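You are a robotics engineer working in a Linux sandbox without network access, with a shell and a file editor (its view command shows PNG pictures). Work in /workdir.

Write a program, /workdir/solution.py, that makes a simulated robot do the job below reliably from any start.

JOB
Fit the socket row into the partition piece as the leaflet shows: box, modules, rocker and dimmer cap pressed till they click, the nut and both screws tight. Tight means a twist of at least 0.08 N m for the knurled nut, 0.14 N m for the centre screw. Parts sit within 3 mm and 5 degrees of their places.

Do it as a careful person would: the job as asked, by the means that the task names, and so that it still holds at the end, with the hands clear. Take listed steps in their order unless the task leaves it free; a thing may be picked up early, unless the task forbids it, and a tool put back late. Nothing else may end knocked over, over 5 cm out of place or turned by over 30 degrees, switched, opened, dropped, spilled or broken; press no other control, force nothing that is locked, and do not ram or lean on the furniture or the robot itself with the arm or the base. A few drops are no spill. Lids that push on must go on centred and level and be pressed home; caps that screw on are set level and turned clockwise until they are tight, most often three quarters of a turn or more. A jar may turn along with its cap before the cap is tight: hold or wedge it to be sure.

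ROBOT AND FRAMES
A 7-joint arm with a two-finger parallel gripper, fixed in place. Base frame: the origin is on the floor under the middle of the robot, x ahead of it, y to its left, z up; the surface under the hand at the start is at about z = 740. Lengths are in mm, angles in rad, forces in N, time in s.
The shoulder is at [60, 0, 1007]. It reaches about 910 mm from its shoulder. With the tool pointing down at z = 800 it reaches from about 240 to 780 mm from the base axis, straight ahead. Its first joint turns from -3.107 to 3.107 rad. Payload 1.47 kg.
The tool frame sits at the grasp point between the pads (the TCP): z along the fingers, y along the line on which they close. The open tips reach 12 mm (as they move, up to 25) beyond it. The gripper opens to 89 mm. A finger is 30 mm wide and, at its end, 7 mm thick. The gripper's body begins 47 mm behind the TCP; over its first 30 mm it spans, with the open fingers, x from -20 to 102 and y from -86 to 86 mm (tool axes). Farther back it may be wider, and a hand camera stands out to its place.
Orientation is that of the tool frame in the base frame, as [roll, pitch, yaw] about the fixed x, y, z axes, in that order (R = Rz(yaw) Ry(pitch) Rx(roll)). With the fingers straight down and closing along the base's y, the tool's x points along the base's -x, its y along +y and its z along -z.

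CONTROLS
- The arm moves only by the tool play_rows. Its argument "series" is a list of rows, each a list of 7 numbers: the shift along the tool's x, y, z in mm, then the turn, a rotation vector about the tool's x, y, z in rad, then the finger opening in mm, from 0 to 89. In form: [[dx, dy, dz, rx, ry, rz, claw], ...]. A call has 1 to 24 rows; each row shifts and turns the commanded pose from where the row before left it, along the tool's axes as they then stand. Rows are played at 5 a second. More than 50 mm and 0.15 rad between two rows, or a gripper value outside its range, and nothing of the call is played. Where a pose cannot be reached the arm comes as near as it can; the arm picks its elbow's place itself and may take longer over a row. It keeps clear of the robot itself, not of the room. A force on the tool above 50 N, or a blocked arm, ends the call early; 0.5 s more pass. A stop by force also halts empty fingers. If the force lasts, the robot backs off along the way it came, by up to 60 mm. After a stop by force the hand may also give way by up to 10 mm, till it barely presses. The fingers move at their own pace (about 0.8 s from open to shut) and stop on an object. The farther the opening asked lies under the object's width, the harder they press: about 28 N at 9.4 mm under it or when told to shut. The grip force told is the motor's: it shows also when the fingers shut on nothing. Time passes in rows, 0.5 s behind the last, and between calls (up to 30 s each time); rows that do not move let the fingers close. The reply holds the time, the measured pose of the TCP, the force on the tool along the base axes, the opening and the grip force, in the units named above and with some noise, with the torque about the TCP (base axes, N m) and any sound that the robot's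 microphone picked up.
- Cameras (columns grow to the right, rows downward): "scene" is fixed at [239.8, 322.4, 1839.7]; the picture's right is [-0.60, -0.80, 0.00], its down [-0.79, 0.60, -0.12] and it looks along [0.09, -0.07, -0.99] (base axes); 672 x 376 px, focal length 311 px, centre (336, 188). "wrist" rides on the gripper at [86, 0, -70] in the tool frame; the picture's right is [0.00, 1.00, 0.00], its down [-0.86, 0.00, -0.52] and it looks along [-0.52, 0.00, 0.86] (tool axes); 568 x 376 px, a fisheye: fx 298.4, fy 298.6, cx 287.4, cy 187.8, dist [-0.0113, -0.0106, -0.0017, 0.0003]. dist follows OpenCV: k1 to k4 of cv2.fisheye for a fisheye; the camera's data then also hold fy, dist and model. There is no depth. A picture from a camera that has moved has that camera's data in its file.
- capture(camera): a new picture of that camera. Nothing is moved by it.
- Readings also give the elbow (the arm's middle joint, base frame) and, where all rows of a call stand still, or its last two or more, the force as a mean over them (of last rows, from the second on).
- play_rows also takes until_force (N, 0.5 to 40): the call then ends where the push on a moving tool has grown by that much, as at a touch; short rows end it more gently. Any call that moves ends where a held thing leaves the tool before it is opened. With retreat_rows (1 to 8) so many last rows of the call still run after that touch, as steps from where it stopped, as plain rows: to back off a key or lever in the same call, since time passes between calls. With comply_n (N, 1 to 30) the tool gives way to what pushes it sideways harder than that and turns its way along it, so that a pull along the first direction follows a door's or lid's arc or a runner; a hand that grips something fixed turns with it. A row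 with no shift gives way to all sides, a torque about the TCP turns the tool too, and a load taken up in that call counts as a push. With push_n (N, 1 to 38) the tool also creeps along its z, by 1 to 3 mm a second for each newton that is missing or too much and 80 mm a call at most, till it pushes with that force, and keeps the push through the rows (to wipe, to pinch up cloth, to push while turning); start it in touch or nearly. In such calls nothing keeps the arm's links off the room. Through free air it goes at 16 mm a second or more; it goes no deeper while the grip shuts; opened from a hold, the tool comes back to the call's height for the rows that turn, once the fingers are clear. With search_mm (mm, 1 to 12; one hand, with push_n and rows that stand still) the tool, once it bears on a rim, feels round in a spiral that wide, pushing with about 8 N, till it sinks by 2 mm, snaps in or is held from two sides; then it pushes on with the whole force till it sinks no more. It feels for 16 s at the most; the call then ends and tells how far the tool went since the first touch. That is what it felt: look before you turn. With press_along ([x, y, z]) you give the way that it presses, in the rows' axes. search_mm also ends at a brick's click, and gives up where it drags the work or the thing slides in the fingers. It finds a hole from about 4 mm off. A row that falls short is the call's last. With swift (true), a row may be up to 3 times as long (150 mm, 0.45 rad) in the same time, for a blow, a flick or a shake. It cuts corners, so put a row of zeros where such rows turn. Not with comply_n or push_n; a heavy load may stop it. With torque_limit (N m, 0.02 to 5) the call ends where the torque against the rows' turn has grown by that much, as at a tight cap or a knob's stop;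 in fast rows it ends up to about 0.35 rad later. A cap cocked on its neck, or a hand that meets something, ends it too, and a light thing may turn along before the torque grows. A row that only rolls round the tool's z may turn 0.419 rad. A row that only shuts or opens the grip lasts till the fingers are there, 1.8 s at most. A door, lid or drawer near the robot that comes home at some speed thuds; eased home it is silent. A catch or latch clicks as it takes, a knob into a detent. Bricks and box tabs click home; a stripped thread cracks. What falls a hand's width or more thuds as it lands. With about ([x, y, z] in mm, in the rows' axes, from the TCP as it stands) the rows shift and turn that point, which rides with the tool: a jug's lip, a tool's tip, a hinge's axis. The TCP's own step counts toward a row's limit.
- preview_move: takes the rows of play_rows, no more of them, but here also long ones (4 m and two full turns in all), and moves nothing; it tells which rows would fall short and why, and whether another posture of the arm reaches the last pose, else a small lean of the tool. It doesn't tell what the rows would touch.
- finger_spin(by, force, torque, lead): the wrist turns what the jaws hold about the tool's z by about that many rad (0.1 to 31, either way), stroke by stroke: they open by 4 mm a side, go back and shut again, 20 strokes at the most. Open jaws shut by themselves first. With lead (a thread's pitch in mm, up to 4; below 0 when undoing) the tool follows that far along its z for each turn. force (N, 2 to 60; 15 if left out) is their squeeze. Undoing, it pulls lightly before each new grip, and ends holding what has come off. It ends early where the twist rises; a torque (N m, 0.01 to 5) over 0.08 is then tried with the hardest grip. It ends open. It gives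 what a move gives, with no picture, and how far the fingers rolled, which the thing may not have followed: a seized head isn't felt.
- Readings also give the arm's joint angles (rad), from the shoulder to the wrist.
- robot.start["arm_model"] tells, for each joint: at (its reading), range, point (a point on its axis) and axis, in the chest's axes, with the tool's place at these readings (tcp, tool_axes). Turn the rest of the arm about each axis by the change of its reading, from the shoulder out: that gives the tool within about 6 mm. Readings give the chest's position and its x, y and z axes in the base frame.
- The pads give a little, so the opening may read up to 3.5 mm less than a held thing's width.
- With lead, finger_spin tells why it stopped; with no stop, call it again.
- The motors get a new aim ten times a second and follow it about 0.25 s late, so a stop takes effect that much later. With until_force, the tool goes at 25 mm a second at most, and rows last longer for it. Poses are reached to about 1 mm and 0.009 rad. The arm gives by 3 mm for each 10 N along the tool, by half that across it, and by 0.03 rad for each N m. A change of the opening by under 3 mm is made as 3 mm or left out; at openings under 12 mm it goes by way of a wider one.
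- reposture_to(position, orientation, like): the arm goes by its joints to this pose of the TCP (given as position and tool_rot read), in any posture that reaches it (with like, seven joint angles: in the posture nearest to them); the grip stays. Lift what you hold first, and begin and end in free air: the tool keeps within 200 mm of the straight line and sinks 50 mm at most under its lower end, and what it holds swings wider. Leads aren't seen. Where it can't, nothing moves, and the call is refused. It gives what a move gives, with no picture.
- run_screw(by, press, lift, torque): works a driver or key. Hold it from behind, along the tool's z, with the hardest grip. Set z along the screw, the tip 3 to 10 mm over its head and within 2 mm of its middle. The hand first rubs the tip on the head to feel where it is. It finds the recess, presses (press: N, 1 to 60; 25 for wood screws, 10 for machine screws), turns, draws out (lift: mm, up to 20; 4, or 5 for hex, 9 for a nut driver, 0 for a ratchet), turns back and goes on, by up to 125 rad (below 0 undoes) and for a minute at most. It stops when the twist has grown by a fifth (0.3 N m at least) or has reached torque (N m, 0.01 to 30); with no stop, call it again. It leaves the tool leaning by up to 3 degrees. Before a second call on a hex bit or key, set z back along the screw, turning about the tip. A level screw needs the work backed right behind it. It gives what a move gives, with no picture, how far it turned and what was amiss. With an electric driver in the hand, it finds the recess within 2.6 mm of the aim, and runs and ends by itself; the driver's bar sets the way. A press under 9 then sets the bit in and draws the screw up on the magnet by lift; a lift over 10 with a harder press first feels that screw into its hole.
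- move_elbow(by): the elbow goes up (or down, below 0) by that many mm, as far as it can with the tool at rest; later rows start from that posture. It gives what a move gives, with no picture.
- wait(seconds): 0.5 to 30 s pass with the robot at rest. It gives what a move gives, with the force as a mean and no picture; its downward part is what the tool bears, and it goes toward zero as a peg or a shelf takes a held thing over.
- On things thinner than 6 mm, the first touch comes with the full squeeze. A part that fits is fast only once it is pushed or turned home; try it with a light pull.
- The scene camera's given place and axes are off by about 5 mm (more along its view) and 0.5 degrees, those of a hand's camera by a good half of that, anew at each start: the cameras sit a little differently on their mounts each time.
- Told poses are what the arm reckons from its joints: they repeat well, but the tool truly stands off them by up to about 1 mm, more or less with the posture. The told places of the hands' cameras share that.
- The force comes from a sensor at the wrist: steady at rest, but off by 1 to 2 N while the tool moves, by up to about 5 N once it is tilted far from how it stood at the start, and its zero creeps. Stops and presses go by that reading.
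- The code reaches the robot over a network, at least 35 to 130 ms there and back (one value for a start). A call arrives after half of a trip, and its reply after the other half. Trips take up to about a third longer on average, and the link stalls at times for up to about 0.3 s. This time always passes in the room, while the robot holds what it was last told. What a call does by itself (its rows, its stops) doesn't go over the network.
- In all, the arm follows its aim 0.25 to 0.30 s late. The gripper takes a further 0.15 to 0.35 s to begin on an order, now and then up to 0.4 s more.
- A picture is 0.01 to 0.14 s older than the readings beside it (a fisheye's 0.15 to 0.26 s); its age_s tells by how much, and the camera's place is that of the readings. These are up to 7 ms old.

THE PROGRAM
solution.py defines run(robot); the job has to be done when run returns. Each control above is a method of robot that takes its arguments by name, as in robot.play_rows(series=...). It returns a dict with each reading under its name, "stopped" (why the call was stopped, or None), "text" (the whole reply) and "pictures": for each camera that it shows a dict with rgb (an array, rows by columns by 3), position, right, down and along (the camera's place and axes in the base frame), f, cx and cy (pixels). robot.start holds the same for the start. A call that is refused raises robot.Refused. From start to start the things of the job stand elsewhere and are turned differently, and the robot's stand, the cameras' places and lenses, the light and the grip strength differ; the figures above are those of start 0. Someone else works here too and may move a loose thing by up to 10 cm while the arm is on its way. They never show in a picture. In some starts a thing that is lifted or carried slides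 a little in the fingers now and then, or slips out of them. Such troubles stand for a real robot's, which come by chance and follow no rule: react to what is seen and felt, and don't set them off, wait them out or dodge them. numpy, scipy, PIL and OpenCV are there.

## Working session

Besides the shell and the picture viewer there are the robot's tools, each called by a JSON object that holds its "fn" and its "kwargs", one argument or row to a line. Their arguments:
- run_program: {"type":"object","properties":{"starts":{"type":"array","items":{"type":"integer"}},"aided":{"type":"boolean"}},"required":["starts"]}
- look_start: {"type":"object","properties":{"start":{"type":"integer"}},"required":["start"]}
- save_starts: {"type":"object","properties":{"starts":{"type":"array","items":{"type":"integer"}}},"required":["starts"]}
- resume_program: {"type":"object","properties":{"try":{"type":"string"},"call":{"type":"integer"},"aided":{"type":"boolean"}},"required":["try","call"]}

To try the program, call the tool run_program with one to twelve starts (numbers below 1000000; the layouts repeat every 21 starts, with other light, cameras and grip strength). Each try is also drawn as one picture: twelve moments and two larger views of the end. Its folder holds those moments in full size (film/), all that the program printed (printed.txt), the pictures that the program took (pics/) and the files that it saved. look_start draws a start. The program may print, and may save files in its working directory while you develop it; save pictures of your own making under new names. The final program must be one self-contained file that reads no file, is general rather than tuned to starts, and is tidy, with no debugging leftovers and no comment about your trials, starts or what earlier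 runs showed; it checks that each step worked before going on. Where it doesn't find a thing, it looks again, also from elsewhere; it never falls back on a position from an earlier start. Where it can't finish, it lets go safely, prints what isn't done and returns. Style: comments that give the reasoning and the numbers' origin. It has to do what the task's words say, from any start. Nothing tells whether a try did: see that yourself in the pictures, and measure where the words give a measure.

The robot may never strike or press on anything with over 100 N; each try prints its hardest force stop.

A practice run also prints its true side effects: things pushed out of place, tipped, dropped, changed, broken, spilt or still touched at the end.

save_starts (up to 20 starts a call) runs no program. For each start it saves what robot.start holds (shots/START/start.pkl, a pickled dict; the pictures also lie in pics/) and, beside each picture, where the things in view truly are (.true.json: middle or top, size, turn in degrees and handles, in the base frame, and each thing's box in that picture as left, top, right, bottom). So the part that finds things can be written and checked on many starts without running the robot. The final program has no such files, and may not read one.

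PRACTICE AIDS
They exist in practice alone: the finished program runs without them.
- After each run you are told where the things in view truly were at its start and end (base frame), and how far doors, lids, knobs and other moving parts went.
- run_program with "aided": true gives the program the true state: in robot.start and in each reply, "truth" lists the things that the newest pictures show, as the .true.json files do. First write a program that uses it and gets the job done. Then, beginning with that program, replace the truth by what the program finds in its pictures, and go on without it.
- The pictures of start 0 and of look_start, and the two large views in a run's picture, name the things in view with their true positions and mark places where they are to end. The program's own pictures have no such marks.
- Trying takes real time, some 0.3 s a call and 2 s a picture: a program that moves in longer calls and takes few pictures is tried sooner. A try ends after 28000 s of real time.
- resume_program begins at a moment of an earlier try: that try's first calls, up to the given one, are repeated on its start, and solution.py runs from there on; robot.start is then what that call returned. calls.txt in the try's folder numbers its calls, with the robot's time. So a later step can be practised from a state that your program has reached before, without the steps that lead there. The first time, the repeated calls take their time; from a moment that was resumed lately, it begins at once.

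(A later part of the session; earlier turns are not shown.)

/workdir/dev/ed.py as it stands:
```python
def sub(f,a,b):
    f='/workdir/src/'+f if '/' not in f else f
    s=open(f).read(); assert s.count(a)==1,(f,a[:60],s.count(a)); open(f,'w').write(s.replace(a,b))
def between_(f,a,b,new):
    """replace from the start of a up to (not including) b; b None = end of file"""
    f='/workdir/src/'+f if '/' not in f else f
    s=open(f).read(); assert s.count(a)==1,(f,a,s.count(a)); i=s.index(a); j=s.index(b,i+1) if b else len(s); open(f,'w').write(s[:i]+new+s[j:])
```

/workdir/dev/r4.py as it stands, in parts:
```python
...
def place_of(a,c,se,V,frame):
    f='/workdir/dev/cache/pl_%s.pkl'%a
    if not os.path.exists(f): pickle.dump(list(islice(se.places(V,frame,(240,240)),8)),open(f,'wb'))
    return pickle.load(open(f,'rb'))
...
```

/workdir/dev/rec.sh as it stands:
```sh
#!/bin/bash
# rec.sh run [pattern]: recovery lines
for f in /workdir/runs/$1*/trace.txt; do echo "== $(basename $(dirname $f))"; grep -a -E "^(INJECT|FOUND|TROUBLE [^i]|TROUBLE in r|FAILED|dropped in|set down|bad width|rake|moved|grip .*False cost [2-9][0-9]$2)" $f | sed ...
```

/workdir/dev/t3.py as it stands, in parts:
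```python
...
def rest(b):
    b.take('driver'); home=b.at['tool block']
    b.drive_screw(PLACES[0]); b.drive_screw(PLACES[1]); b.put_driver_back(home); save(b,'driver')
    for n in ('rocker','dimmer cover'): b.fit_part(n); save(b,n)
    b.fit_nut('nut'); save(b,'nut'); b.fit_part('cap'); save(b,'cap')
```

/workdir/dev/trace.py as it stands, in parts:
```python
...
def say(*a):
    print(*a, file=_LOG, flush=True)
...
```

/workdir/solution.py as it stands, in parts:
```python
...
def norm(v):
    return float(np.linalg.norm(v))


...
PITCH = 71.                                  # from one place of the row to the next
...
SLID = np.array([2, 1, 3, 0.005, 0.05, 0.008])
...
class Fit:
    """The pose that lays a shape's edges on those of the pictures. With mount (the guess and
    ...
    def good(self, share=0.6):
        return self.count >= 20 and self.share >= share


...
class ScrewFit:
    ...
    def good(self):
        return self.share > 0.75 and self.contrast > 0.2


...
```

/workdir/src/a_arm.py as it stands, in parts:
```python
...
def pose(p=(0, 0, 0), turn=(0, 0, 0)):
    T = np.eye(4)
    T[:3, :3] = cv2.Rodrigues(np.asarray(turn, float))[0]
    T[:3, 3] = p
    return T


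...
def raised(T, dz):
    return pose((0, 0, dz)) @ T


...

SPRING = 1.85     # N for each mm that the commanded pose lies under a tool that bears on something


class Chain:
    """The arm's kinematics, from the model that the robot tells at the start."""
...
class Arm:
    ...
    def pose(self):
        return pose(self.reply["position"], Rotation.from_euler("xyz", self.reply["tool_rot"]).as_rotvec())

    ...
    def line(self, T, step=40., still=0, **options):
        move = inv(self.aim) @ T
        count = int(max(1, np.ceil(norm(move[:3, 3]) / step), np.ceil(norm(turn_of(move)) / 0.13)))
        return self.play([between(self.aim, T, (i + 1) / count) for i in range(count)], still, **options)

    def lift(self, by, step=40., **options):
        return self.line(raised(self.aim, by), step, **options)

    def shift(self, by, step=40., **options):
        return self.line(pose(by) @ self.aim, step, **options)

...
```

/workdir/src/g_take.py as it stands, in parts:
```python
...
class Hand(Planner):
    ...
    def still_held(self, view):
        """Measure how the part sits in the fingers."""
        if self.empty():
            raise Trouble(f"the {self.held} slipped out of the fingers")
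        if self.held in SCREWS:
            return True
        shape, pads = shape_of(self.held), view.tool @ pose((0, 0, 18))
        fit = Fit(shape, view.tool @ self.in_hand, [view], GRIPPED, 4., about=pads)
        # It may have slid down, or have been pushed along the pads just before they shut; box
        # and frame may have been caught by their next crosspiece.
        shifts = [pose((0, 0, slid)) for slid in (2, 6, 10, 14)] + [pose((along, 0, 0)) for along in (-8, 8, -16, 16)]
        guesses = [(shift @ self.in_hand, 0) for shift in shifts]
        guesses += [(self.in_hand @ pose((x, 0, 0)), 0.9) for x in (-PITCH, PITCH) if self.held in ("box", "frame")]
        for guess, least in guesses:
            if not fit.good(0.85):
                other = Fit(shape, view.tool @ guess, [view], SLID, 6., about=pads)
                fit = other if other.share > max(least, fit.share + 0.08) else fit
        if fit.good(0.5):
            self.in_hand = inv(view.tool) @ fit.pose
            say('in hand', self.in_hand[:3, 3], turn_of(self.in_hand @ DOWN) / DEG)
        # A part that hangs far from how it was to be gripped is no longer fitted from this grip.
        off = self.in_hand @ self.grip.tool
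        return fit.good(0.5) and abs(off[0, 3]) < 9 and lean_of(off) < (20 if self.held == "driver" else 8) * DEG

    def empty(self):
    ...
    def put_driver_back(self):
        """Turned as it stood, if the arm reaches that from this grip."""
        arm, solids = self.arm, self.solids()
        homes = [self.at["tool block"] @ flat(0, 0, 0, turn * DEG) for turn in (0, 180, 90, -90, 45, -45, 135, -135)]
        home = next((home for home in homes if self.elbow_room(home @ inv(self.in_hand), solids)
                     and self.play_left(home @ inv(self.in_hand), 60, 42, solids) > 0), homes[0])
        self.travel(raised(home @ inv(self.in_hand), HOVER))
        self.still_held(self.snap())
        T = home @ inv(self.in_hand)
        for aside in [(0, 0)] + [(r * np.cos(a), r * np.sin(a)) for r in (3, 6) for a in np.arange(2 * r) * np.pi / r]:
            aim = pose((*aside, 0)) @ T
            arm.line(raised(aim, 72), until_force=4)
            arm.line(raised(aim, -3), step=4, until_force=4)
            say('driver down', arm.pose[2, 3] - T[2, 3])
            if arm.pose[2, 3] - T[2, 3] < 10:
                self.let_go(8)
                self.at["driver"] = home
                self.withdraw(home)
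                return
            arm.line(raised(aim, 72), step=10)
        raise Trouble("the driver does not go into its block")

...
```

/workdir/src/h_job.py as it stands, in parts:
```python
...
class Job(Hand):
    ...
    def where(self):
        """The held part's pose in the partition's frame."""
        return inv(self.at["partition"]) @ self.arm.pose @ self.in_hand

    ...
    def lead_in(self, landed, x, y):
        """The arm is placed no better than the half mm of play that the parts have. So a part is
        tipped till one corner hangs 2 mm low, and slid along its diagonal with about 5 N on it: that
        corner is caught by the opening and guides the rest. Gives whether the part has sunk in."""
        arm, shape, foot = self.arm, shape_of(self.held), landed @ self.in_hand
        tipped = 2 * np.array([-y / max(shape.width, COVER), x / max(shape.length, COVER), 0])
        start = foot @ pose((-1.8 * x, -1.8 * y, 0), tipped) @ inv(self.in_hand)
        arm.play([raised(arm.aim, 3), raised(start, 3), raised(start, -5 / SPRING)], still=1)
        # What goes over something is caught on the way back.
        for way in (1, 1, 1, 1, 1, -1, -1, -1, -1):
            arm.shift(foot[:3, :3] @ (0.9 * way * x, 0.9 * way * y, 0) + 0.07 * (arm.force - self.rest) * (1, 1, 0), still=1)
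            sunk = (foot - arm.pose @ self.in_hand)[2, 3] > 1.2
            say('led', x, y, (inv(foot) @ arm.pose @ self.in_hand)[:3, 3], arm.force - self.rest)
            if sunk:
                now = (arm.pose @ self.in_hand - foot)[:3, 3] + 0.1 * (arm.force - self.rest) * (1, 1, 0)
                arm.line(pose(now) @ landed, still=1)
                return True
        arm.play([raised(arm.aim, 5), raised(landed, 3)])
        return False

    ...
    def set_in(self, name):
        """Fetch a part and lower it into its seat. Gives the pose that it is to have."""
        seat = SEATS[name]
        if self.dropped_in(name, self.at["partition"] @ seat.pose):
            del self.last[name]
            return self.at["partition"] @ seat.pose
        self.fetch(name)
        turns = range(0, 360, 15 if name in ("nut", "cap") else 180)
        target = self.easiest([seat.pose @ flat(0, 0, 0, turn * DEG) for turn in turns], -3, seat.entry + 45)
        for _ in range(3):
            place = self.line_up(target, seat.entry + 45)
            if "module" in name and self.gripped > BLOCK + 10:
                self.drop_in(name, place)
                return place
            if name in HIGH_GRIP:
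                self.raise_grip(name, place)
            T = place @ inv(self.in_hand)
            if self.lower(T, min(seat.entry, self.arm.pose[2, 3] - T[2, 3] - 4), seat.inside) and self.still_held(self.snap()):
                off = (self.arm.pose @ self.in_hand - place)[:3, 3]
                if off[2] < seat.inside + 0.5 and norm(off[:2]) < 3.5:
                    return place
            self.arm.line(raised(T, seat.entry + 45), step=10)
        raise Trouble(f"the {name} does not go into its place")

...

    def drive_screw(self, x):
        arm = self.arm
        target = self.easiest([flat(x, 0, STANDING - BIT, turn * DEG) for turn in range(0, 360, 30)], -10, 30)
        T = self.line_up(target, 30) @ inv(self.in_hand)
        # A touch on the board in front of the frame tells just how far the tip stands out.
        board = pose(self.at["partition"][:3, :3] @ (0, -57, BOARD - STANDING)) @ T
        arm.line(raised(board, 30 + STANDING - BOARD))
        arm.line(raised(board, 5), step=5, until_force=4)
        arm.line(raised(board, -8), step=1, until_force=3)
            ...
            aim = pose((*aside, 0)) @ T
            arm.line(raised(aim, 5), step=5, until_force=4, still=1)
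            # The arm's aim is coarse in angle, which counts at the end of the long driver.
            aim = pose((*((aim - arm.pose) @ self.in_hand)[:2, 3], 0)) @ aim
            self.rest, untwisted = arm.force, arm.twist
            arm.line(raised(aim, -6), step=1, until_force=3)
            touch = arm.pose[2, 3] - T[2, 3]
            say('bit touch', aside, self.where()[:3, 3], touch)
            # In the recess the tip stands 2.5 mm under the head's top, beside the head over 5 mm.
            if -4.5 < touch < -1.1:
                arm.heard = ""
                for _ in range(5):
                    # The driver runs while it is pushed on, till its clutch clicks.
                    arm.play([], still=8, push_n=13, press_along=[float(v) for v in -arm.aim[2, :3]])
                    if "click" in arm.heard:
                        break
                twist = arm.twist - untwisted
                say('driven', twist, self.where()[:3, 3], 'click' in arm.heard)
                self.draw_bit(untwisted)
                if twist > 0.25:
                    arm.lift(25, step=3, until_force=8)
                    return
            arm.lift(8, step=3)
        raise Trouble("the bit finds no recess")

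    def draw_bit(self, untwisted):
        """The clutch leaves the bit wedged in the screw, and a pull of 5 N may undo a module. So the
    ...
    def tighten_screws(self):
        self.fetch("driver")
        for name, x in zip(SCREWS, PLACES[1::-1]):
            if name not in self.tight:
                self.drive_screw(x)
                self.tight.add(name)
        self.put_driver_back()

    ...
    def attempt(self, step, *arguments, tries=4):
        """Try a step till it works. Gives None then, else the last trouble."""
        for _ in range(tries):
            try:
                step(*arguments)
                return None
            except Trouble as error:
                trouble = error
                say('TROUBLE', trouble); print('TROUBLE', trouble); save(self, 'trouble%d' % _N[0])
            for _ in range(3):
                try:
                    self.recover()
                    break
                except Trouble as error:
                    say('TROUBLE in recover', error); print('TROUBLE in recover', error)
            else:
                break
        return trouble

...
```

```bash
cd /workdir && dev/rec.sh 053 | head -80
```

```text
== 053_start67
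set down 0.3 roll 0.0 lean 0.2
set down 0.0 roll 0.0 lean 11.8
set down 0.3 roll 0.0 lean 0.0
set down 0.1 roll 0.0 lean 0.1
set down -0.6 roll 0.0 lean 0.0
set down -0.6 roll 0.0 lean 2.119010463505997e-05
set down 3.6 roll 0.0 lean 28.4
== 053_start68
set down -0.2 roll 0.0 lean 1.4
set down -0.1 roll 0.0 lean 0.1
set down -0.9 roll 0.0 lean 0.2
TROUBLE the arm was stopped on its way
TROUBLE a thing slipped out of the fingers
set down -0.2 roll 0.0 lean 11.8
set down -0.3 roll 0.0 lean 24.0
TROUBLE the cap is not seen in its place
dropped in? 0.4 0.4
grip cap lean 5.9  36 False cost 22.3
set down 0.3 roll 0.0 lean 29.8
== 053_start69
rake rocker [ 0.1 -45. 0. ] 30.0
set down -0.8 roll 1.2074182697257333e-06 lean 0.5
grip second screw lean 0.0  9.0 False cost 20.8
set down -1.1 roll 1.2074182697257333e-06 lean 0.0
set down -0.1 roll 1.2074182697257333e-06 lean 0.1
set down -0.1 roll 1.2074182697257333e-06 lean 11.7
== 053_start70
set down -0.4 roll 0.0 lean 0.0
set down -0.2 roll 0.0 lean 23.6
set down 0.4 roll 0.0 lean 0.2
bad width 0.0
set down -1.1 roll 0.0 lean 24.1
bad width 44.5
== 053_start71
grip first screw lean 1.9090959104164224e-06  9.0 False cost 25.3
set down -1.0 roll 0.0 lean 0.1
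set down 0.2 roll 0.0 lean 0.2
TROUBLE a thing slipped out of the fingers
grip rocker lean 23.9  55.0 False cost 26.1
TROUBLE a thing slipped out of the fingers
grip rocker lean 39.1  55.0 False cost 51.2
set down 2.8 roll 80.0 lean 52.5
grip rocker lean 30.2  55.0 False cost 25.0
set down -0.5 roll 0.0 lean 59.8
== 053_start72
set down 0.5 roll 1.4787793334710982e-06 lean 0.0
rake second screw [ 0.0 70. 0. ] 39.9
grip second screw lean 1.2074182697257333e-06  9.0 False cost 22.5
set down -1.0 roll 1.4787793334710982e-06 lean 0.0
set down 0.0 roll 1.4787793334710982e-06 lean 11.7
set down 0.3 roll 1.4787793334710982e-06 lean 0.2
grip rocker lean 12.0  55.0 False cost 24.0
set down -0.2 roll 1.4787793334710982e-06 lean 12.2
== 053_start73
set down -0.0 roll 0.0 lean 12.2
set down 0.1 roll 0.0 lean 0.3
== 053_start74
set down 0.1 roll 0.0 lean 0.1
set down 0.0 roll 0.0 lean 0.2
set down -1.1 roll 0.0 lean 1.6466989746779883e-05
TROUBLE the arm was stopped on its way
TROUBLE in recover the driver does not go into its block
TROUBLE the driver does not go into its block
TROUBLE the rocker is not seen in its place
dropped in? 0.6 0.1
set down 11.9 roll 0.0 lean 0.0
set down 8.3 roll 0.0 lean 2.6
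set down 0.1 roll 0.0 lean 0.0
== 053_start75
rake nut [ 31.8 -31.8 0. ] 24.0
set down -0.4 roll 0.0 lean 0.0
set down 0.1 roll 0.0 lean 0.2
grip first screw lean 24.0  9.0 False cost 23.0
set down -1.0 roll 0.0 lean 23.8
set down 0.3 roll 0.0 lean 24.3
== 053_start76
set down 0.2 roll 0.0 lean 0.0
set down -0.4 roll 0.0 lean 36.1
set down -0.0 roll 0.0 lean 0.1
```

```bash
cd /workdir && cat > /tmp/e1.py <<'EOF'
import sys; sys.path.insert(0,'/workdir/dev')
from ed import *
sub('h_job.py','''        """Try a step till it works. Gives None then, else the last trouble."""
''','''        """Try a step till it works. Gives None then, else the last trouble."""
        self.arm.heard = ""
''')
sub('h_job.py','def drive_screw(self, x):','def drive_screw(self, name, x):')
sub('h_job.py','''            # In the recess the tip stands 2.5 mm under the head's top, beside the head over 5 mm.
            if -4.5 < touch < -1.1:''','''            # In the recess the tip stands 2 mm under the top of a standing head, 4.8 mm once the
            # screw is driven; beside the head it stands 5.7 mm under it or more.
            if -5.3 < touch < -1.1:''')
sub('h_job.py','''                twist = arm.twist - untwisted
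                say('driven', twist, self.where()[:3, 3], 'click' in arm.heard)
                self.draw_bit(untwisted)
                if twist > 0.25:
''','''                say('driven', arm.twist - untwisted, self.where()[:3, 3], 'click' in arm.heard)
                # The clutch slips at 0.5 N m or more, well over the 0.14 N m that is asked for.
                if arm.twist - untwisted > 0.25:
                    self.tight.add(name)
                self.draw_bit(untwisted)
                if name in self.tight:
''')
sub('h_job.py','''                self.drive_screw(x)
                self.tight.add(name)
''','''                self.drive_screw(name, x)
''')
sub('g_take.py','''            arm.line(raised(aim, -3), step=4, until_force=4)
            say('driver down', arm.pose[2, 3] - T[2, 3])
''','''            arm.line(raised(aim, -3), step=4, until_force=4)
            say('driver down', arm.pose[2, 3] - T[2, 3], arm.force)
            # The block's top is 64 mm up. Under that the tip is in the hole and only rubs on its wall.
            for _ in range(3):
                if 10 <= arm.pose[2, 3] - T[2, 3] < 61:
                    arm.shift(0.15 * arm.force * (1, 1, 0), still=1)
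                    arm.lift(T[2, 3] - 3 - arm.aim[2, 3], step=4, until_force=8)
                    say('driver on', arm.pose[2, 3] - T[2, 3], arm.force)
''')
sub('h_job.py','raised(start, -5 / SPRING)]','raised(start, -2.7)]')
sub('a_arm.py','''SPRING = 1.85     # N for each mm that the commanded pose lies under a tool that bears on something


''','''''')
EOF
python3 /tmp/e1.py; sed -n '/def lead_in/,/return False/p' src/h_job.py; grep -a -B3 -A6 "driver down 5" runs/053_start76/trace.txt | cut -c1-220 | head -60
```

```text
    def lead_in(self, landed, x, y):
        """The arm is placed no better than the half mm of play that the parts have. So a part is
        tipped till one corner hangs 2 mm low, and slid along its diagonal with about 5 N on it: that
        corner is caught by the opening and guides the rest. Gives whether the part has sunk in."""
        arm, shape, foot = self.arm, shape_of(self.held), landed @ self.in_hand
        tipped = 2 * np.array([-y / max(shape.width, COVER), x / max(shape.length, COVER), 0])
        start = foot @ pose((-1.8 * x, -1.8 * y, 0), tipped) @ inv(self.in_hand)
        arm.play([raised(arm.aim, 3), raised(start, 3), raised(start, -2.7)], still=1)
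        # What goes over something is caught on the way back.
        for way in (1, 1, 1, 1, 1, -1, -1, -1, -1):
            arm.shift(foot[:3, :3] @ (0.9 * way * x, 0.9 * way * y, 0) + 0.07 * (arm.force - self.rest) * (1, 1, 0), still=1)
            sunk = (foot - arm.pose @ self.in_hand)[2, 3] > 1.2
            say('led', x, y, (inv(foot) @ arm.pose @ self.in_hand)[:3, 3], arm.force - self.rest)
            if sunk:
                now = (arm.pose @ self.in_hand - foot)[:3, 3] + 0.1 * (arm.force - self.rest) * (1, 1, 0)
                arm.line(pose(now) @ landed, still=1)
                return True
        arm.play([raised(arm.aim, 5), raised(landed, 3)])
        return False
in hand [126.68   4.49 164.99] [28.97 30.9  87.36]
  #576 rows1 {'until_force': 4} t 938.8 [219.4, 759.9, 1019.7] F [-1.6, 1.2, -3.3] w 42.9 26.8 j3 0.03 
  #577 rows19 {'until_force': 4} t 940.9 [220.5, 759.4, 1002.0] F [-1.1, 1.0, -2.2] w 42.9 27.4 j3 0.02 stopped in row 7: FORCE
driver down 53.749620597663466
  #578 rows2  t 942.8 [219.5, 760.4, 1020.8] F [-1.6, 1.2, -3.2] w 42.9 27.5 j3 0.04 
  #579 rows1 {'until_force': 4} t 944.5 [221.9, 760.7, 1020.6] F [-1.8, 1.1, -3.5] w 42.9 27.1 j3 0.04 
  #580 rows19 {'until_force': 4} t 946.6 [222.1, 760.2, 1002.2] F [-1.4, 1.2, -2.2] w 42.9 27.2 j3 0.03 stopped in row 7: FORCE
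driver down 53.94962059766351
  #581 rows2  t 947.7 [223.3, 759.6, 1019.2] F [-1.2, 1.1, -3.2] w 42.9 27.3 j3 0.04 
  #582 rows1 {'until_force': 4} t 948.6 [221.4, 763.0, 1020.5] F [-1.5, 1.3, -3.5] w 42.9 27.1 j3 0.04 
  #583 rows19 {'until_force': 4} t 950.4 [221.9, 761.8, 1006.1] F [-1.3, 0.7, -3.0] w 42.9 26.4 j3 0.04 stopped in row 6: FORCE
driver down 57.84962059766349
  #584 rows2  t 951.5 [221.0, 763.3, 1020.9] F [-1.8, 1.0, -2.8] w 42.9 26.1 j3 0.05 
  #585 rows1 {'until_force': 4} t 952.4 [218.1, 762.7, 1021.0] F [-1.6, 1.1, -3.1] w 42.9 26.3 j3 0.05 
  #586 rows19 {'until_force': 4} t 954.0 [218.0, 762.9, 1012.0] F [-1.8, 0.8, -2.1] w 42.9 26.2 j3 0.05 stopped in row 5: FORCE
driver down 63.749620597663466
  #587 rows1  t 954.9 [218.1, 762.9, 1019.7] F [-1.6, 1.4, -3.5] w 42.9 26.6 j3 0.05 
  #588 rows1 {'until_force': 4} t 955.8 [217.0, 760.3, 1019.5] F [-1.9, 1.2, -3.3] w 42.9 26.0 j3 0.05 
  #589 rows19 {'until_force': 4} t 957.7 [217.3, 760.1, 1005.9] F [-0.8, 1.8, -3.2] w 42.3 25.6 j3 0.05 stopped in row 6: FORCE
driver down 57.64962059766344
  #590 rows2  t 958.8 [215.7, 759.7, 1020.4] F [-1.6, 1.2, -3.5] w 42.3 25.5 j3 0.06 
  #591 rows1 {'until_force': 4} t 959.7 [217.6, 757.5, 1020.4] F [-1.6, 1.0, -3.1] w 42.3 25.3 j3 0.06 
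  #592 rows19 {'until_force': 4} t 964.4 [217.5, 757.5, 948.0] F [-0.9, 2.3, -2.2] w 42.3 24.9 j3 0.03 stopped in row 19: FORCE
driver down -0.25037940233653444
  #593 rows3  t 966.3 [217.6, 757.5, 947.9] F [-1.7, 0.9, 0.0] w 60.9 0.0 j3 0.03 
  #594 rows3  t 967.7 [217.4, 757.6, 987.9] F [-1.5, 1.3, 0.0] w 60.9 0.0 j3 0.06 
```

```bash
cd /workdir && cat > /tmp/e1.py <<'EOF'
import sys; sys.path.insert(0,'/workdir/dev')
from ed import *
sub('g_take.py','''            # The block's top is 64 mm up. Under that the tip is in the hole and only rubs on its wall.
            for _ in range(3):
                if 10 <= arm.pose[2, 3] - T[2, 3] < 61:
                    arm.shift(0.15 * arm.force * (1, 1, 0), still=1)
                    arm.lift(T[2, 3] - 3 - arm.aim[2, 3], step=4, until_force=8)
                    say('driver on', arm.pose[2, 3] - T[2, 3], arm.force)
''','''            # The block's top is 64 mm up. Under that the tip is in the hole and only rubs on its wall.
            if 10 <= arm.pose[2, 3] - T[2, 3] < 61:
                arm.line(raised(aim, -3), step=4, until_force=10)
                say('driver on', arm.pose[2, 3] - T[2, 3], arm.force)
''')
sub('h_job.py','''        tipped till one corner hangs 2 mm low, and slid along its diagonal with about 5 N on it: that
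        corner is caught by the opening and guides the rest. Gives whether the part has sunk in."""''','''        tipped till one corner hangs 2 mm low, and slid along its diagonal with 5 N on it (2.7 mm of the
        arm's give): that corner is caught by the opening and guides the rest. Gives whether it sank in."""''')
EOF
python3 /tmp/e1.py; grep -a -n -B30 -A25 "TROUBLE the cap is not seen" runs/053_start68/trace.txt | cut -c1-230
```

```text
1247-  #774 rows3  t 1442.6 [504.7, 268.7, 850.3] F [-6.0, -2.6, 16.2] w 35.3 28.4 j3 -0.00 stops so far: 1, the hardest at 54 N
1248-  #775 rows3  t 1443.8 [505.1, 268.8, 850.0] F [-5.6, -2.7, 22.4] w 35.3 27.9 j3 -0.00 stops so far: 1, the hardest at 54 N
1249-  #776 rows3  t 1445.0 [505.9, 269.2, 849.3] F [-3.9, -0.6, 26.2] w 35.3 28.1 j3 -0.00 stops so far: 1, the hardest at 54 N
1250-  #777 rows3  t 1446.3 [508.0, 270.5, 845.3] F [1.0, 1.4, 25.8] w 35.3 28.0 j3 -0.00 stops so far: 1, the hardest at 54 N
1251-  #778 rows3  t 1447.5 [508.1, 270.4, 843.9] F [-0.4, 0.4, 31.3] w 35.3 27.4 j3 -0.00 stops so far: 1, the hardest at 54 N
1252-  #779 rows3  t 1448.7 [508.0, 270.4, 843.5] F [-2.5, -0.4, 37.9] w 35.3 28.0 j3 -0.00 stops so far: 1, the hardest at 54 N
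1253-  #780 rows3  t 1449.9 [508.0, 270.6, 843.3] F [-4.3, -1.7, 45.8] w 35.3 28.4 j3 -0.00 stops so far: 1, the hardest at 54 N
1254-  #781 rows11  t 1452.8 [508.0, 270.6, 843.4] F [-1.7, -0.6, 7.3] w 35.3 28.7 j3 0.00 stops so far: 1, the hardest at 54 N
1255-  #782 rows3  t 1454.8 [507.7, 270.4, 843.5] F [0.3, 0.5, -0.4] w 44.1 0.1 j3 0.00  | stops so far: 1, the hardest at 54 N
1256-  #783 rows5  t 1456.4 [501.9, 266.3, 886.6] F [0.0, 0.9, -0.1] w 44.1 0.0 j3 0.01 stops so far: 1, the hardest at 54 N
1257-  #784 rows3  t 1458.2 [502.0, 266.4, 886.6] F [0.0, 1.0, -0.4] w 0.0 22.7 j3 0.01  | stops so far: 1, the hardest at 54 N
1258-  #785 rows15 {'until_force': 5} t 1460.5 [502.9, 266.4, 876.1] F [-0.4, 0.5, 0.6] w 0.0 21.8 j3 0.01 stops so far: 1, the hardest at 54 N | stopped in row 9: FORCE
1259-touched 10.20929593413382
1260-  #786 rows3  t 1461.8 [502.9, 266.5, 876.1] F [-0.3, 0.5, 0.4] w 0.0 21.9 j3 0.01  | stops so far: 1, the hardest at 54 N
1261-  #787 rows3  t 1463.0 [502.9, 266.4, 875.6] F [-3.3, -1.3, 7.9] w 0.0 21.9 j3 0.01 stops so far: 1, the hardest at 54 N
1262-  #788 rows3  t 1464.2 [502.1, 265.7, 873.4] F [-4.9, -1.8, 12.5] w 0.0 21.5 j3 0.01 stops so far: 1, the hardest at 54 N
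1263-  #789 rows3  t 1465.4 [502.7, 266.2, 873.5] F [-5.8, -2.7, 21.0] w 0.0 22.5 j3 0.01 stops so far: 1, the hardest at 54 N
1264-  #790 rows3  t 1466.7 [502.5, 266.3, 873.4] F [-5.8, -2.4, 26.0] w 0.0 21.7 j3 0.01 stops so far: 1, the hardest at 54 N
1265-  #791 rows3  t 1467.9 [502.3, 266.4, 873.3] F [-7.6, -3.7, 33.8] w 0.0 21.5 j3 0.01 stops so far: 1, the hardest at 54 N
1266-  #792 rows3  t 1469.1 [501.8, 266.7, 873.0] F [-8.2, -3.9, 40.7] w 0.0 22.3 j3 0.01 stops so far: 1, the hardest at 54 N
1267-  #793 rows3  t 1470.3 [501.4, 266.6, 872.9] F [-9.1, -3.3, 45.0] w 0.0 22.3 j3 0.01 stops so far: 1, the hardest at 54 N
1268-  #794 rows2  t 1471.3 [500.9, 266.2, 872.8] F [-8.2, -3.0, 45.7] w 0.0 21.9 j3 0.01 stops so far: 1, the hardest at 54 N
1269-  #795 rows11  t 1474.2 [499.9, 265.3, 873.1] F [-3.2, -1.2, 7.0] w 0.0 22.2 j3 0.01 stops so far: 1, the hardest at 54 N
1270-  #796 rows3  t 1475.4 [500.0, 265.3, 873.2] F [-3.1, -1.2, 7.3] w 0.0 21.7 j3 0.01  | stops so far: 1, the hardest at 54 N
1271-  #797 rows3  t 1476.6 [499.0, 266.2, 958.4] F [0.3, 0.4, -0.6] w 0.0 23.4 j3 0.02 stops so far: 1, the hardest at 54 N
1272-  #798 rows3  t 1478.8 [499.3, 266.2, 958.6] F [0.5, 0.9, -0.4] w 88.5 0.1 j3 0.02  | stops so far: 1, the hardest at 54 N
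1273-  #799 rows1  t 1479.7 [499.3, 266.2, 958.6] F [0.6, 0.8, -0.4] w 88.5 0.1 j3 0.02  | stops so far: 1, the hardest at 54 N
1274-  #800 capture 128 None
1275-   fit 249 ['cap'] [503.15 267.02 819.5 ] [ -0.07  -0.06 -14.88] share 0.54 n 82 str 0.43
1276-cap off its place [ 0.21 -0.2   0.09] [-0.05 -0.05 -0.  ] 0.5365853658536586
1277:TROUBLE the cap is not seen in its place
1278-== saved trouble800 at call 800
1279-  #801 rows1  t 1480.6 [499.3, 266.2, 958.6] F [0.8, 0.7, -0.4] w 88.5 0.0 j3 0.02  | stops so far: 1, the hardest at 54 N
1280-  #802 rows3  t 1481.9 [499.3, 266.2, 958.6] F [0.7, 0.7, -0.4] w 88.5 0.0 j3 0.02  | stops so far: 1, the hardest at 54 N
1281-  #803 reposture_to  t 1483.0 [503.5, 266.9, 931.4] F [0.4, 0.8, -0.6] w 88.5 0.0 j3 0.04 stops so far: 1, the hardest at 54 N
1282-  #804 rows1  t 1483.8 [503.3, 266.9, 931.7] F [0.3, 0.7, -0.6] w 88.5 0.0 j3 0.04  | stops so far: 1, the hardest at 54 N
1283-  #805 capture 129 None
1284-   fit 250 ['cap'] [502.85 267.55 819.65] [  0.09   0.01 -44.91] share 0.47 n 81 str 0.33
1285-dropped in? 0.4691358024691358 0.4468984795222064
1286-  #806 rows3  t 1485.2 [503.3, 266.9, 931.6] F [0.3, 0.9, -0.5] w 88.5 0.1 j3 0.04  | stops so far: 1, the hardest at 54 N
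1287-  #807 reposture_to  t 1487.0 [373.8, 243.7, 965.7] F [1.2, 0.7, -0.3] w 88.5 0.0 j3 0.03 stops so far: 1, the hardest at 54 N
1288-  #808 rows1  t 1487.8 [374.1, 243.6, 965.5] F [1.0, 0.7, -0.2] w 88.5 0.1 j3 0.03  | stops so far: 1, the hardest at 54 N
1289-  #809 capture 130 None
1290-  #810 reposture_to  t 1489.3 [468.4, 154.0, 966.3] F [0.6, 0.5, -0.3] w 88.5 0.1 j3 0.00 stops so far: 1, the hardest at 54 N
1291-  #811 rows1  t 1490.1 [468.4, 154.0, 966.0] F [0.6, 0.6, -0.4] w 88.5 0.0 j3 0.00  | stops so far: 1, the hardest at 54 N
1292-  #812 capture 131 None
1293-  #813 reposture_to  t 1491.7 [568.6, 250.3, 965.1] F [0.3, 0.2, -0.1] w 88.5 0.0 j3 0.04 stops so far: 1, the hardest at 54 N
1294-  #814 rows1  t 1492.5 [569.0, 250.1, 965.9] F [0.3, 0.3, -0.2] w 88.5 0.0 j3 0.04  | stops so far: 1, the hardest at 54 N
1295-  #815 capture 132 None
1296-  #816 reposture_to  t 1493.9 [473.6, 342.9, 965.7] F [0.6, 0.8, -0.6] w 88.5 0.1 j3 0.17 stops so far: 1, the hardest at 54 N
1297-  #817 rows1  t 1494.7 [474.0, 342.2, 965.7] F [0.7, 0.6, -0.4] w 88.5 0.0 j3 0.17  | stops so far: 1, the hardest at 54 N
1298-  #818 capture 133 None
1299-  #819 reposture_to  t 1496.1 [470.8, 246.7, 965.8] F [1.0, 0.4, -0.5] w 88.5 0.1 j3 -0.00 stops so far: 1, the hardest at 54 N
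1300-  #820 rows1  t 1496.9 [471.0, 247.0, 965.8] F [0.9, 0.4, -0.5] w 88.5 0.1 j3 0.00  | stops so far: 1, the hardest at 54 N
1301-  #821 capture 134 None
1302-  #822 reposture_to  t 1509.7 [537.1, 250.0, 963.7] F [0.4, 0.8, -0.6] w 88.5 0.1 j3 -0.02 stops so far: 1, the hardest at 54 N
```

```bash
cd /workdir && sed -n 1222,1247p runs/053_start68/trace.txt | cut -c1-200; echo ...; tail -45 runs/053_start68/trace.txt | cut -c1-170; for f in runs/053*/trace.txt; do echo $f; grep -a -A60 "grip cap" $f | grep -a -E "landed|snap|off its" | tr '\n' ' ' | cut -c1-400; echo; done
```

```text
  #763 rows1  t 1428.5 [476.9, 52.1, 858.4] F [0.0, 0.5, -0.5] w 35.7 27.9 j3 0.05  | stops so far: 1, the hardest at 54 N
  #764 capture 125 cap
   fit 239 ['cap'] [477.41  52.02 829.71] [  0.03   0.08 -44.94] share 0.99 n 67 str 0.78
in hand [ 0.45  0.12 28.69] [-0.1  -0.16 45.  ]
  #765 rows10  t 1431.4 [502.4, 266.9, 912.4] F [-0.4, 0.5, -0.9] w 35.3 27.8 j3 0.26 stops so far: 1, the hardest at 54 N
  #766 reposture_to  t 1432.4 [502.2, 267.2, 913.5] F [0.2, 0.4, -0.4] w 35.3 27.9 j3 0.05 stops so far: 1, the hardest at 54 N
  #767 rows1  t 1433.2 [502.3, 267.1, 913.4] F [0.2, 0.3, -0.3] w 35.3 27.5 j3 0.05  | stops so far: 1, the hardest at 54 N
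  #768 capture 126 cap
   fit 240 ['cap'] [501.81 267.32 884.79] [  0.06   0.21 -14.98] share 0.34 n 68 str 0.19
   fit 241 ['cap'] [500.11 265.74 881.92] [ -2.47   3.54 -14.96] share 0.26 n 68 str 0.16
   fit 242 ['cap'] [501.62 267.48 879.76] [ -0.14   0.45 -14.97] share 0.33 n 69 str 0.14
   fit 243 ['cap'] [503.63 268.25 874.42] [  1.35  -1.42 -14.98] share 0.25 n 75 str 0.11
   fit 244 ['cap'] [502.91 267.47 870.57] [ -0.35   0.84 -14.98] share 0.30 n 74 str 0.12
   fit 245 ['cap'] [499.6  265.6  887.44] [ -1.33   2.02 -14.97] share 0.91 n 66 str 0.60
in hand [-3.08  0.04 25.96] [-0.98 -2.27 44.99]
   fit 246 ['partition'] [427.55 342.39 739.37] [ -0.01  -0.02 -44.88] share 0.96 n 140 str 0.75
  #769 rows2 {'until_force': 8} t 1436.0 [504.5, 268.4, 869.8] F [0.2, 0.8, -0.2] w 35.3 27.8 j3 0.05 stops so far: 1, the hardest at 54 N
  #770 rows14 {'until_force': 5} t 1439.2 [504.4, 268.6, 850.3] F [0.0, 0.8, 0.1] w 35.3 27.4 j3 -0.00 stops so far: 1, the hardest at 54 N | stopped in row 13: FORCE
landed 4.817165443493991 [106.02  -0.01  84.84]
  #771 rows1  t 1440.0 [504.5, 268.6, 850.3] F [0.0, 1.1, -0.2] w 35.3 27.6 j3 -0.00  | stops so far: 1, the hardest at 54 N
  #772 capture 127 cap
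   fit 247 ['cap'] [503.   267.6  824.37] [ -0.04  -0.06 -14.98] share 0.85 n 66 str 0.64
   fit 248 ['cap'] [505.84 269.28 826.67] [  1.18  -1.64 -14.98] share 1.00 n 66 str 0.82
in hand [ 0.55  0.07 23.67] [-0.14 -0.26 45.  ]
  #773 rows3  t 1441.4 [504.6, 268.7, 850.3] F [-4.1, -1.2, 8.4] w 35.3 27.7 j3 -0.00 stops so far: 1, the hardest at 54 N
  #774 rows3  t 1442.6 [504.7, 268.7, 850.3] F [-6.0, -2.6, 16.2] w 35.3 28.4 j3 -0.00 stops so far: 1, the hardest at 54 N
...
set down 0.3231601456387807 roll 0.0 lean 29.80936756052718
  #849 rows3  t 1562.3 [476.6, 52.6, 768.5] F [0.6, 0.8, -0.5] w 55.3 0.1 j3 0.41  | stops so far: 1, the hardest at 54 N
  #850 rows6  t 1564.1 [456.5, 52.8, 803.2] F [0.7, 0.8, -0.6] w 55.3 0.1 j3 0.35 stops so far: 1, the hardest at 54 N
  #851 rows2  t 1565.5 [457.1, 52.5, 853.3] F [0.9, 0.3, -0.7] w 55.3 0.0 j3 0.00 stops so far: 1, the hardest at 54 N
grip cap heading 45.0 lean 0.0 opening 52.0 tool [-0.    0.   28.64] 36 True cost 0.0
  #852 rows3  t 1567.7 [457.0, 52.6, 853.3] F [0.8, 0.5, -0.6] w 88.9 0.1 j3 0.01  | stops so far: 1, the hardest at 54 N
  #853 reposture_to  t 1569.4 [478.1, 53.1, 857.9] F [0.0, 1.0, -0.3] w 88.9 0.0 j3 0.00 stops so far: 1, the hardest at 54 N
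  #854 rows1  t 1570.3 [478.6, 52.0, 857.8] F [0.0, 0.7, -0.4] w 88.9 0.0 j3 0.00  | stops so far: 1, the hardest at 54 N
  #855 capture 141 None
   fit 254 ['cap'] [476.71  52.83 739.23] [ -0.01  -0.   -45.09] share 0.99 n 82 str 0.82
  #856 rows3  t 1572.2 [478.5, 52.1, 857.8] F [-0.1, 0.8, -0.7] w 52.1 0.0 j3 0.00  | stops so far: 1, the hardest at 54 N
  #857 rows1  t 1573.1 [475.9, 53.3, 842.4] F [-0.2, 0.8, -0.1] w 52.1 0.1 j3 0.00 stops so far: 1, the hardest at 54 N
  #858 rows13 {'until_force': 6} t 1576.7 [476.3, 52.6, 767.9] F [0.1, 0.8, -0.3] w 52.1 0.1 j3 0.00 stops so far: 1, the hardest at 54 N
  #859 rows3  t 1578.8 [476.3, 52.6, 768.2] F [0.2, 0.9, -0.1] w 35.7 28.3 j3 0.00  | stops so far: 1, the hardest at 54 N
  #860 rows4  t 1580.3 [476.2, 52.8, 857.6] F [-0.3, 0.8, -1.2] w 35.7 27.5 j3 0.01 stops so far: 1, the hardest at 54 N
  #861 rows1  t 1581.1 [476.6, 52.6, 857.6] F [-0.1, 0.6, -1.1] w 35.7 27.5 j3 0.01  | stops so far: 1, the hardest at 54 N
  #862 capture 142 cap
   fit 255 ['cap'] [477.01  52.55 828.97] [  0.03   0.09 -45.17] share 0.99 n 67 str 0.77
in hand [ 0.41  0.1  28.63] [-0.06 -0.05 45.  ]
  #863 rows10  t 1584.1 [502.2, 267.4, 912.6] F [0.0, 0.6, -0.6] w 35.7 27.5 j3 0.22 stops so far: 1, the hardest at 54 N
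  #864 reposture_to  t 1585.2 [502.5, 266.9, 913.0] F [0.1, 0.8, -0.2] w 35.7 27.6 j3 0.03 stops so far: 1, the hardest at 54 N
  #865 rows1  t 1586.0 [502.6, 267.1, 913.0] F [-0.1, 0.8, -0.2] w 35.7 27.1 j3 0.03  | stops so far: 1, the hardest at 54 N
  #866 capture 143 cap
   fit 256 ['cap'] [503.11 267.24 884.42] [ -0.09  -0.07 -14.98] share 1.00 n 67 str 0.78
in hand [ 0.45  0.09 28.58] [-0.07 -0.1  45.  ]
   fit 257 ['partition'] [427.76 342.24 739.37] [ -0.    -0.04 -44.88] share 0.93 n 137 str 0.71
  #867 rows2 {'until_force': 8} t 1588.4 [502.4, 267.3, 872.2] F [-0.2, 0.7, -0.1] w 35.7 27.8 j3 0.03 stops so far: 1, the hardest at 54 N
  #868 rows14 {'until_force': 5} t 1591.8 [502.7, 267.0, 848.8] F [-0.4, 0.8, 0.4] w 35.7 27.3 j3 0.03 stops so far: 1, the hardest at 54 N | stopped in row 14: FORCE
landed 0.7906876814664656 [106.65   0.11  80.82]
  #869 rows1  t 1592.6 [502.7, 267.0, 848.8] F [-0.3, 0.7, -0.1] w 35.7 26.9 j3 0.03  | stops so far: 1, the hardest at 54 N
  #870 capture 144 cap
   fit 258 ['cap'] [503.25 267.21 820.29] [ -0.08   0.03 -14.98] share 1.00 n 67 str 0.81
in hand [ 0.53  0.09 28.52] [-0.09 -0.17 45.  ]
  #871 rows3  t 1594.0 [502.7, 267.0, 848.6] F [-4.6, -1.9, 8.6] w 35.7 26.8 j3 0.03 stops so far: 1, the hardest at 54 N
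  #872 rows3  t 1595.2 [502.6, 267.1, 848.5] F [-6.8, -3.4, 16.6] w 35.7 28.0 j3 0.03 stops so far: 1, the hardest at 54 N
  #873 rows3  t 1596.4 [502.4, 267.0, 847.5] F [-6.2, -3.7, 22.8] w 35.7 27.6 j3 0.03 heard: snap | stops so far: 1, the hardest at 54 N
  #874 rows5  t 1598.0 [502.5, 267.0, 847.5] F [-1.5, -0.5, 6.2] w 35.7 27.9 j3 0.03 stops so far: 1, the hardest at 54 N
  #875 rows3  t 1600.1 [502.4, 267.0, 847.5] F [-0.2, 0.7, -0.2] w 45.1 0.1 j3 0.03  | stops so far: 1, the hardest at 54 N
  #876 rows3  t 1601.3 [501.9, 266.3, 933.5] F [-0.6, 0.9, -0.9] w 45.1 0.0 j3 0.04 stops so far: 1, the hardest at 54 N
  #877 rows3  t 1603.1 [502.1, 266.5, 933.9] F [-0.1, 0.6, -0.6] w 88.9 0.0 j3 0.04  | stops so far: 1, the hardest at 54 N
  #878 rows1  t 1603.9 [502.2, 266.5, 933.9] F [-0.2, 0.7, -0.5] w 88.9 0.0 j3 0.04  | stops so far: 1, the hardest at 54 N
  #879 capture 145 None
   fit 259 ['cap'] [503.22 267.12 818.92] [  0.1   -0.23 -14.88] share 1.00 n 57 str 0.86
cap off its place [ 0.05  0.02 -0.52] [ 0.13 -0.18  0.  ] 1.0
== saved the cap at call 879
runs/053_start67/trace.txt
landed 39.7624540833699 [ 0.58  0.1  57.73] landed 0.9732351299483071 [106.73   0.44  81.01]   #736 rows3  t 1275.6 [573.4, 267.0, 847.5] F [-6.5, -3.8, 15.2] w 35.7 27.8 j3 0.01 heard: snap cap off its place [ 0.5  -0.56 -0.96] [-0.26 -0.18 -0.  ] 1.0 

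runs/053_start68/trace.txt
landed 4.817165443493991 [106.02  -0.01  84.84] landed 0.7906876814664656 [106.65   0.11  80.82]   #873 rows3  t 1596.4 [502.4, 267.0, 847.5] F [-6.2, -3.7, 22.8] w 35.7 27.6 j3 0.03 heard: snap | stops so far: 1, the hardest at 54 N cap off its place [ 0.05  0.02 -0.52] [ 0.13 -0.18  0.  ] 1.0 

runs/053_start69/trace.txt
landed 0.7236745012943402 [106.68   0.34  80.72]   #714 rows3  t 1362.7 [495.2, -66.7, 845.5] F [-4.7, 1.0, 21.8] w 35.7 27.9 j3 -0.08 heard: snap cap off its place [ 0.05  0.3  -0.54] [ 0.14 -0.06  0.  ] 1.0 

runs/053_start70/trace.txt
landed 1.0649941495179291 [106.7    0.16  81.12]   #695 rows3  t 1191.8 [495.3, -166.0, 848.9] F [-8.3, 3.1, 24.8] w 35.1 28.4 j3 -0.06 heard: snap cap off its place [-0.28 -0.52 -0.79] [-0.14  0.02 -0.  ] 0.9878048780487805 

runs/053_start71/trace.txt
landed 1.1521437228258264 [106.27   0.39  81.14]   #902 rows3  t 1720.0 [302.6, -396.0, 847.4] F [-4.9, 6.6, 23.7] w 35.5 27.4 j3 0.04 heard: snap cap off its place [ 0.03 -0.   -0.51] [ 0.23 -0.09 -0.  ] 1.0 

runs/053_start72/trace.txt
landed 1.4957413365223147 [106.93   0.55  81.45]   #688 rows3  t 1230.7 [494.2, -165.5, 848.2] F [-9.0, 3.3, 26.2] w 35.2 28.2 j3 0.07 heard: snap cap off its place [-0.02  0.25 -0.44] [-0.01  0.04 -0.  ] 0.9861111111111112 

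runs/053_start73/trace.txt
landed 1.2233665389089765 [106.55   0.78  81.23]   #618 rows3  t 1113.2 [494.4, -216.4, 848.2] F [-8.2, 3.9, 24.5] w 35.6 27.8 j3 -0.00 heard: snap cap off its place [-0.29 -0.39 -0.7 ] [-0.07  0.01 -0.  ] 0.9878048780487805 

runs/053_start74/trace.txt
landed 1.0435287017901373 [106.57   0.82  80.99]   #1088 rows3  t 1906.2 [502.7, 266.9, 847.8] F [-4.0, -4.3, 23.8] w 35.5 27.8 j3 -0.01 heard: snap | stops so far: 1, the hardest at 56 N cap off its place [-0.33 -0.36 -0.69] [-0.12  0.03 -0.  ] 0.9878048780487805 

runs/053_start75/trace.txt
landed 1.1344835416791739 [106.13  -0.08  81.21]   #747 rows3  t 1302.9 [502.5, 267.5, 848.2] F [-5.7, -3.6, 15.7] w 35.5 27.9 j3 0.01 heard: snap cap off its place [-0.05 -0.48 -0.6 ] [-0.03  0.02 -0.  ] 1.0 

runs/053_start76/trace.txt
landed 1.2274821547043757 [106.5    0.72  81.26]   #728 rows3  t 1309.5 [538.2, 303.4, 847.3] F [-5.8, -4.0, 31.8] w 35.7 27.7 j3 0.05 heard: snap cap off its place [ 0.09  0.07 -0.56] [ 0.01 -0.3   0.  ] 1.0 

runs/053_start77/trace.txt
landed 1.1009463741485206 [106.82   0.39  81.12]   #674 rows3  t 1145.8 [495.8, -166.2, 845.7] F [-5.9, 2.0, 21.4] w 35.2 27.6 j3 -0.16 heard: snap cap off its place [ 0.28 -0.07 -0.36] [ 0.24 -0.08  0.  ] 1.0 

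runs/053_start78/trace.txt
landed 1.0730626576784061 [106.4    0.59  81.13]   #858 rows3  t 1419.0 [609.0, 232.5, 844.3] F [-2.1, -1.3, 18.8] w 35.1 27.8 j3 0.02 heard: snap cap off its place [-0.2  -0.62 -0.67] [-0.06  0.01 -0.  ] 0.9878048780487805 
```

```bash
cd /workdir && cat > /tmp/e1.py <<'EOF'
import sys; sys.path.insert(0,'/workdir/dev')
from ed import *
between_('g_take.py','        # It may have slid down, or','        if fit.good(0.5):','''        if not fit.good(0.85):
            # It may have slid up or down, or have been pushed along the pads just before they shut;
            # box and frame may have been caught by their next crosspiece, which has to show plainly.
            shifts = [(0, 0, slid) for slid in (-5, 2, 6, 10, 14)] + [(along, 0, 0) for along in (-8, 8, -16, 16)]
            guesses = [(pose(shift) @ self.in_hand, 0) for shift in shifts]
            guesses += [(self.in_hand @ pose((x, 0, 0)), 0.9) for x in (-PITCH, PITCH) if self.held in ("box", "frame")]
            others = [(Fit(shape, view.tool @ guess, [view], SLID, 6., about=pads), least) for guess, least in guesses]
            fit = max((other for other, least in others if other.good(max(least, fit.share + 0.08))),
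                      key=lambda other: other.strength, default=fit)
''')
sub('h_job.py','''                if off[2] < seat.inside + 0.5 and norm(off[:2]) < 3.5:''','''                say('seated off', name, off)
                if off[2] < seat.inside + 0.5 and norm(off[:2]) < 3:''')
EOF
python3 /tmp/e1.py; ./build.sh dev/t7.py; python3 -c "import ast;ast.parse(open('solution.py').read())"; rm -rf src_055; cp -r src src_055
```

```text
(no output)
```

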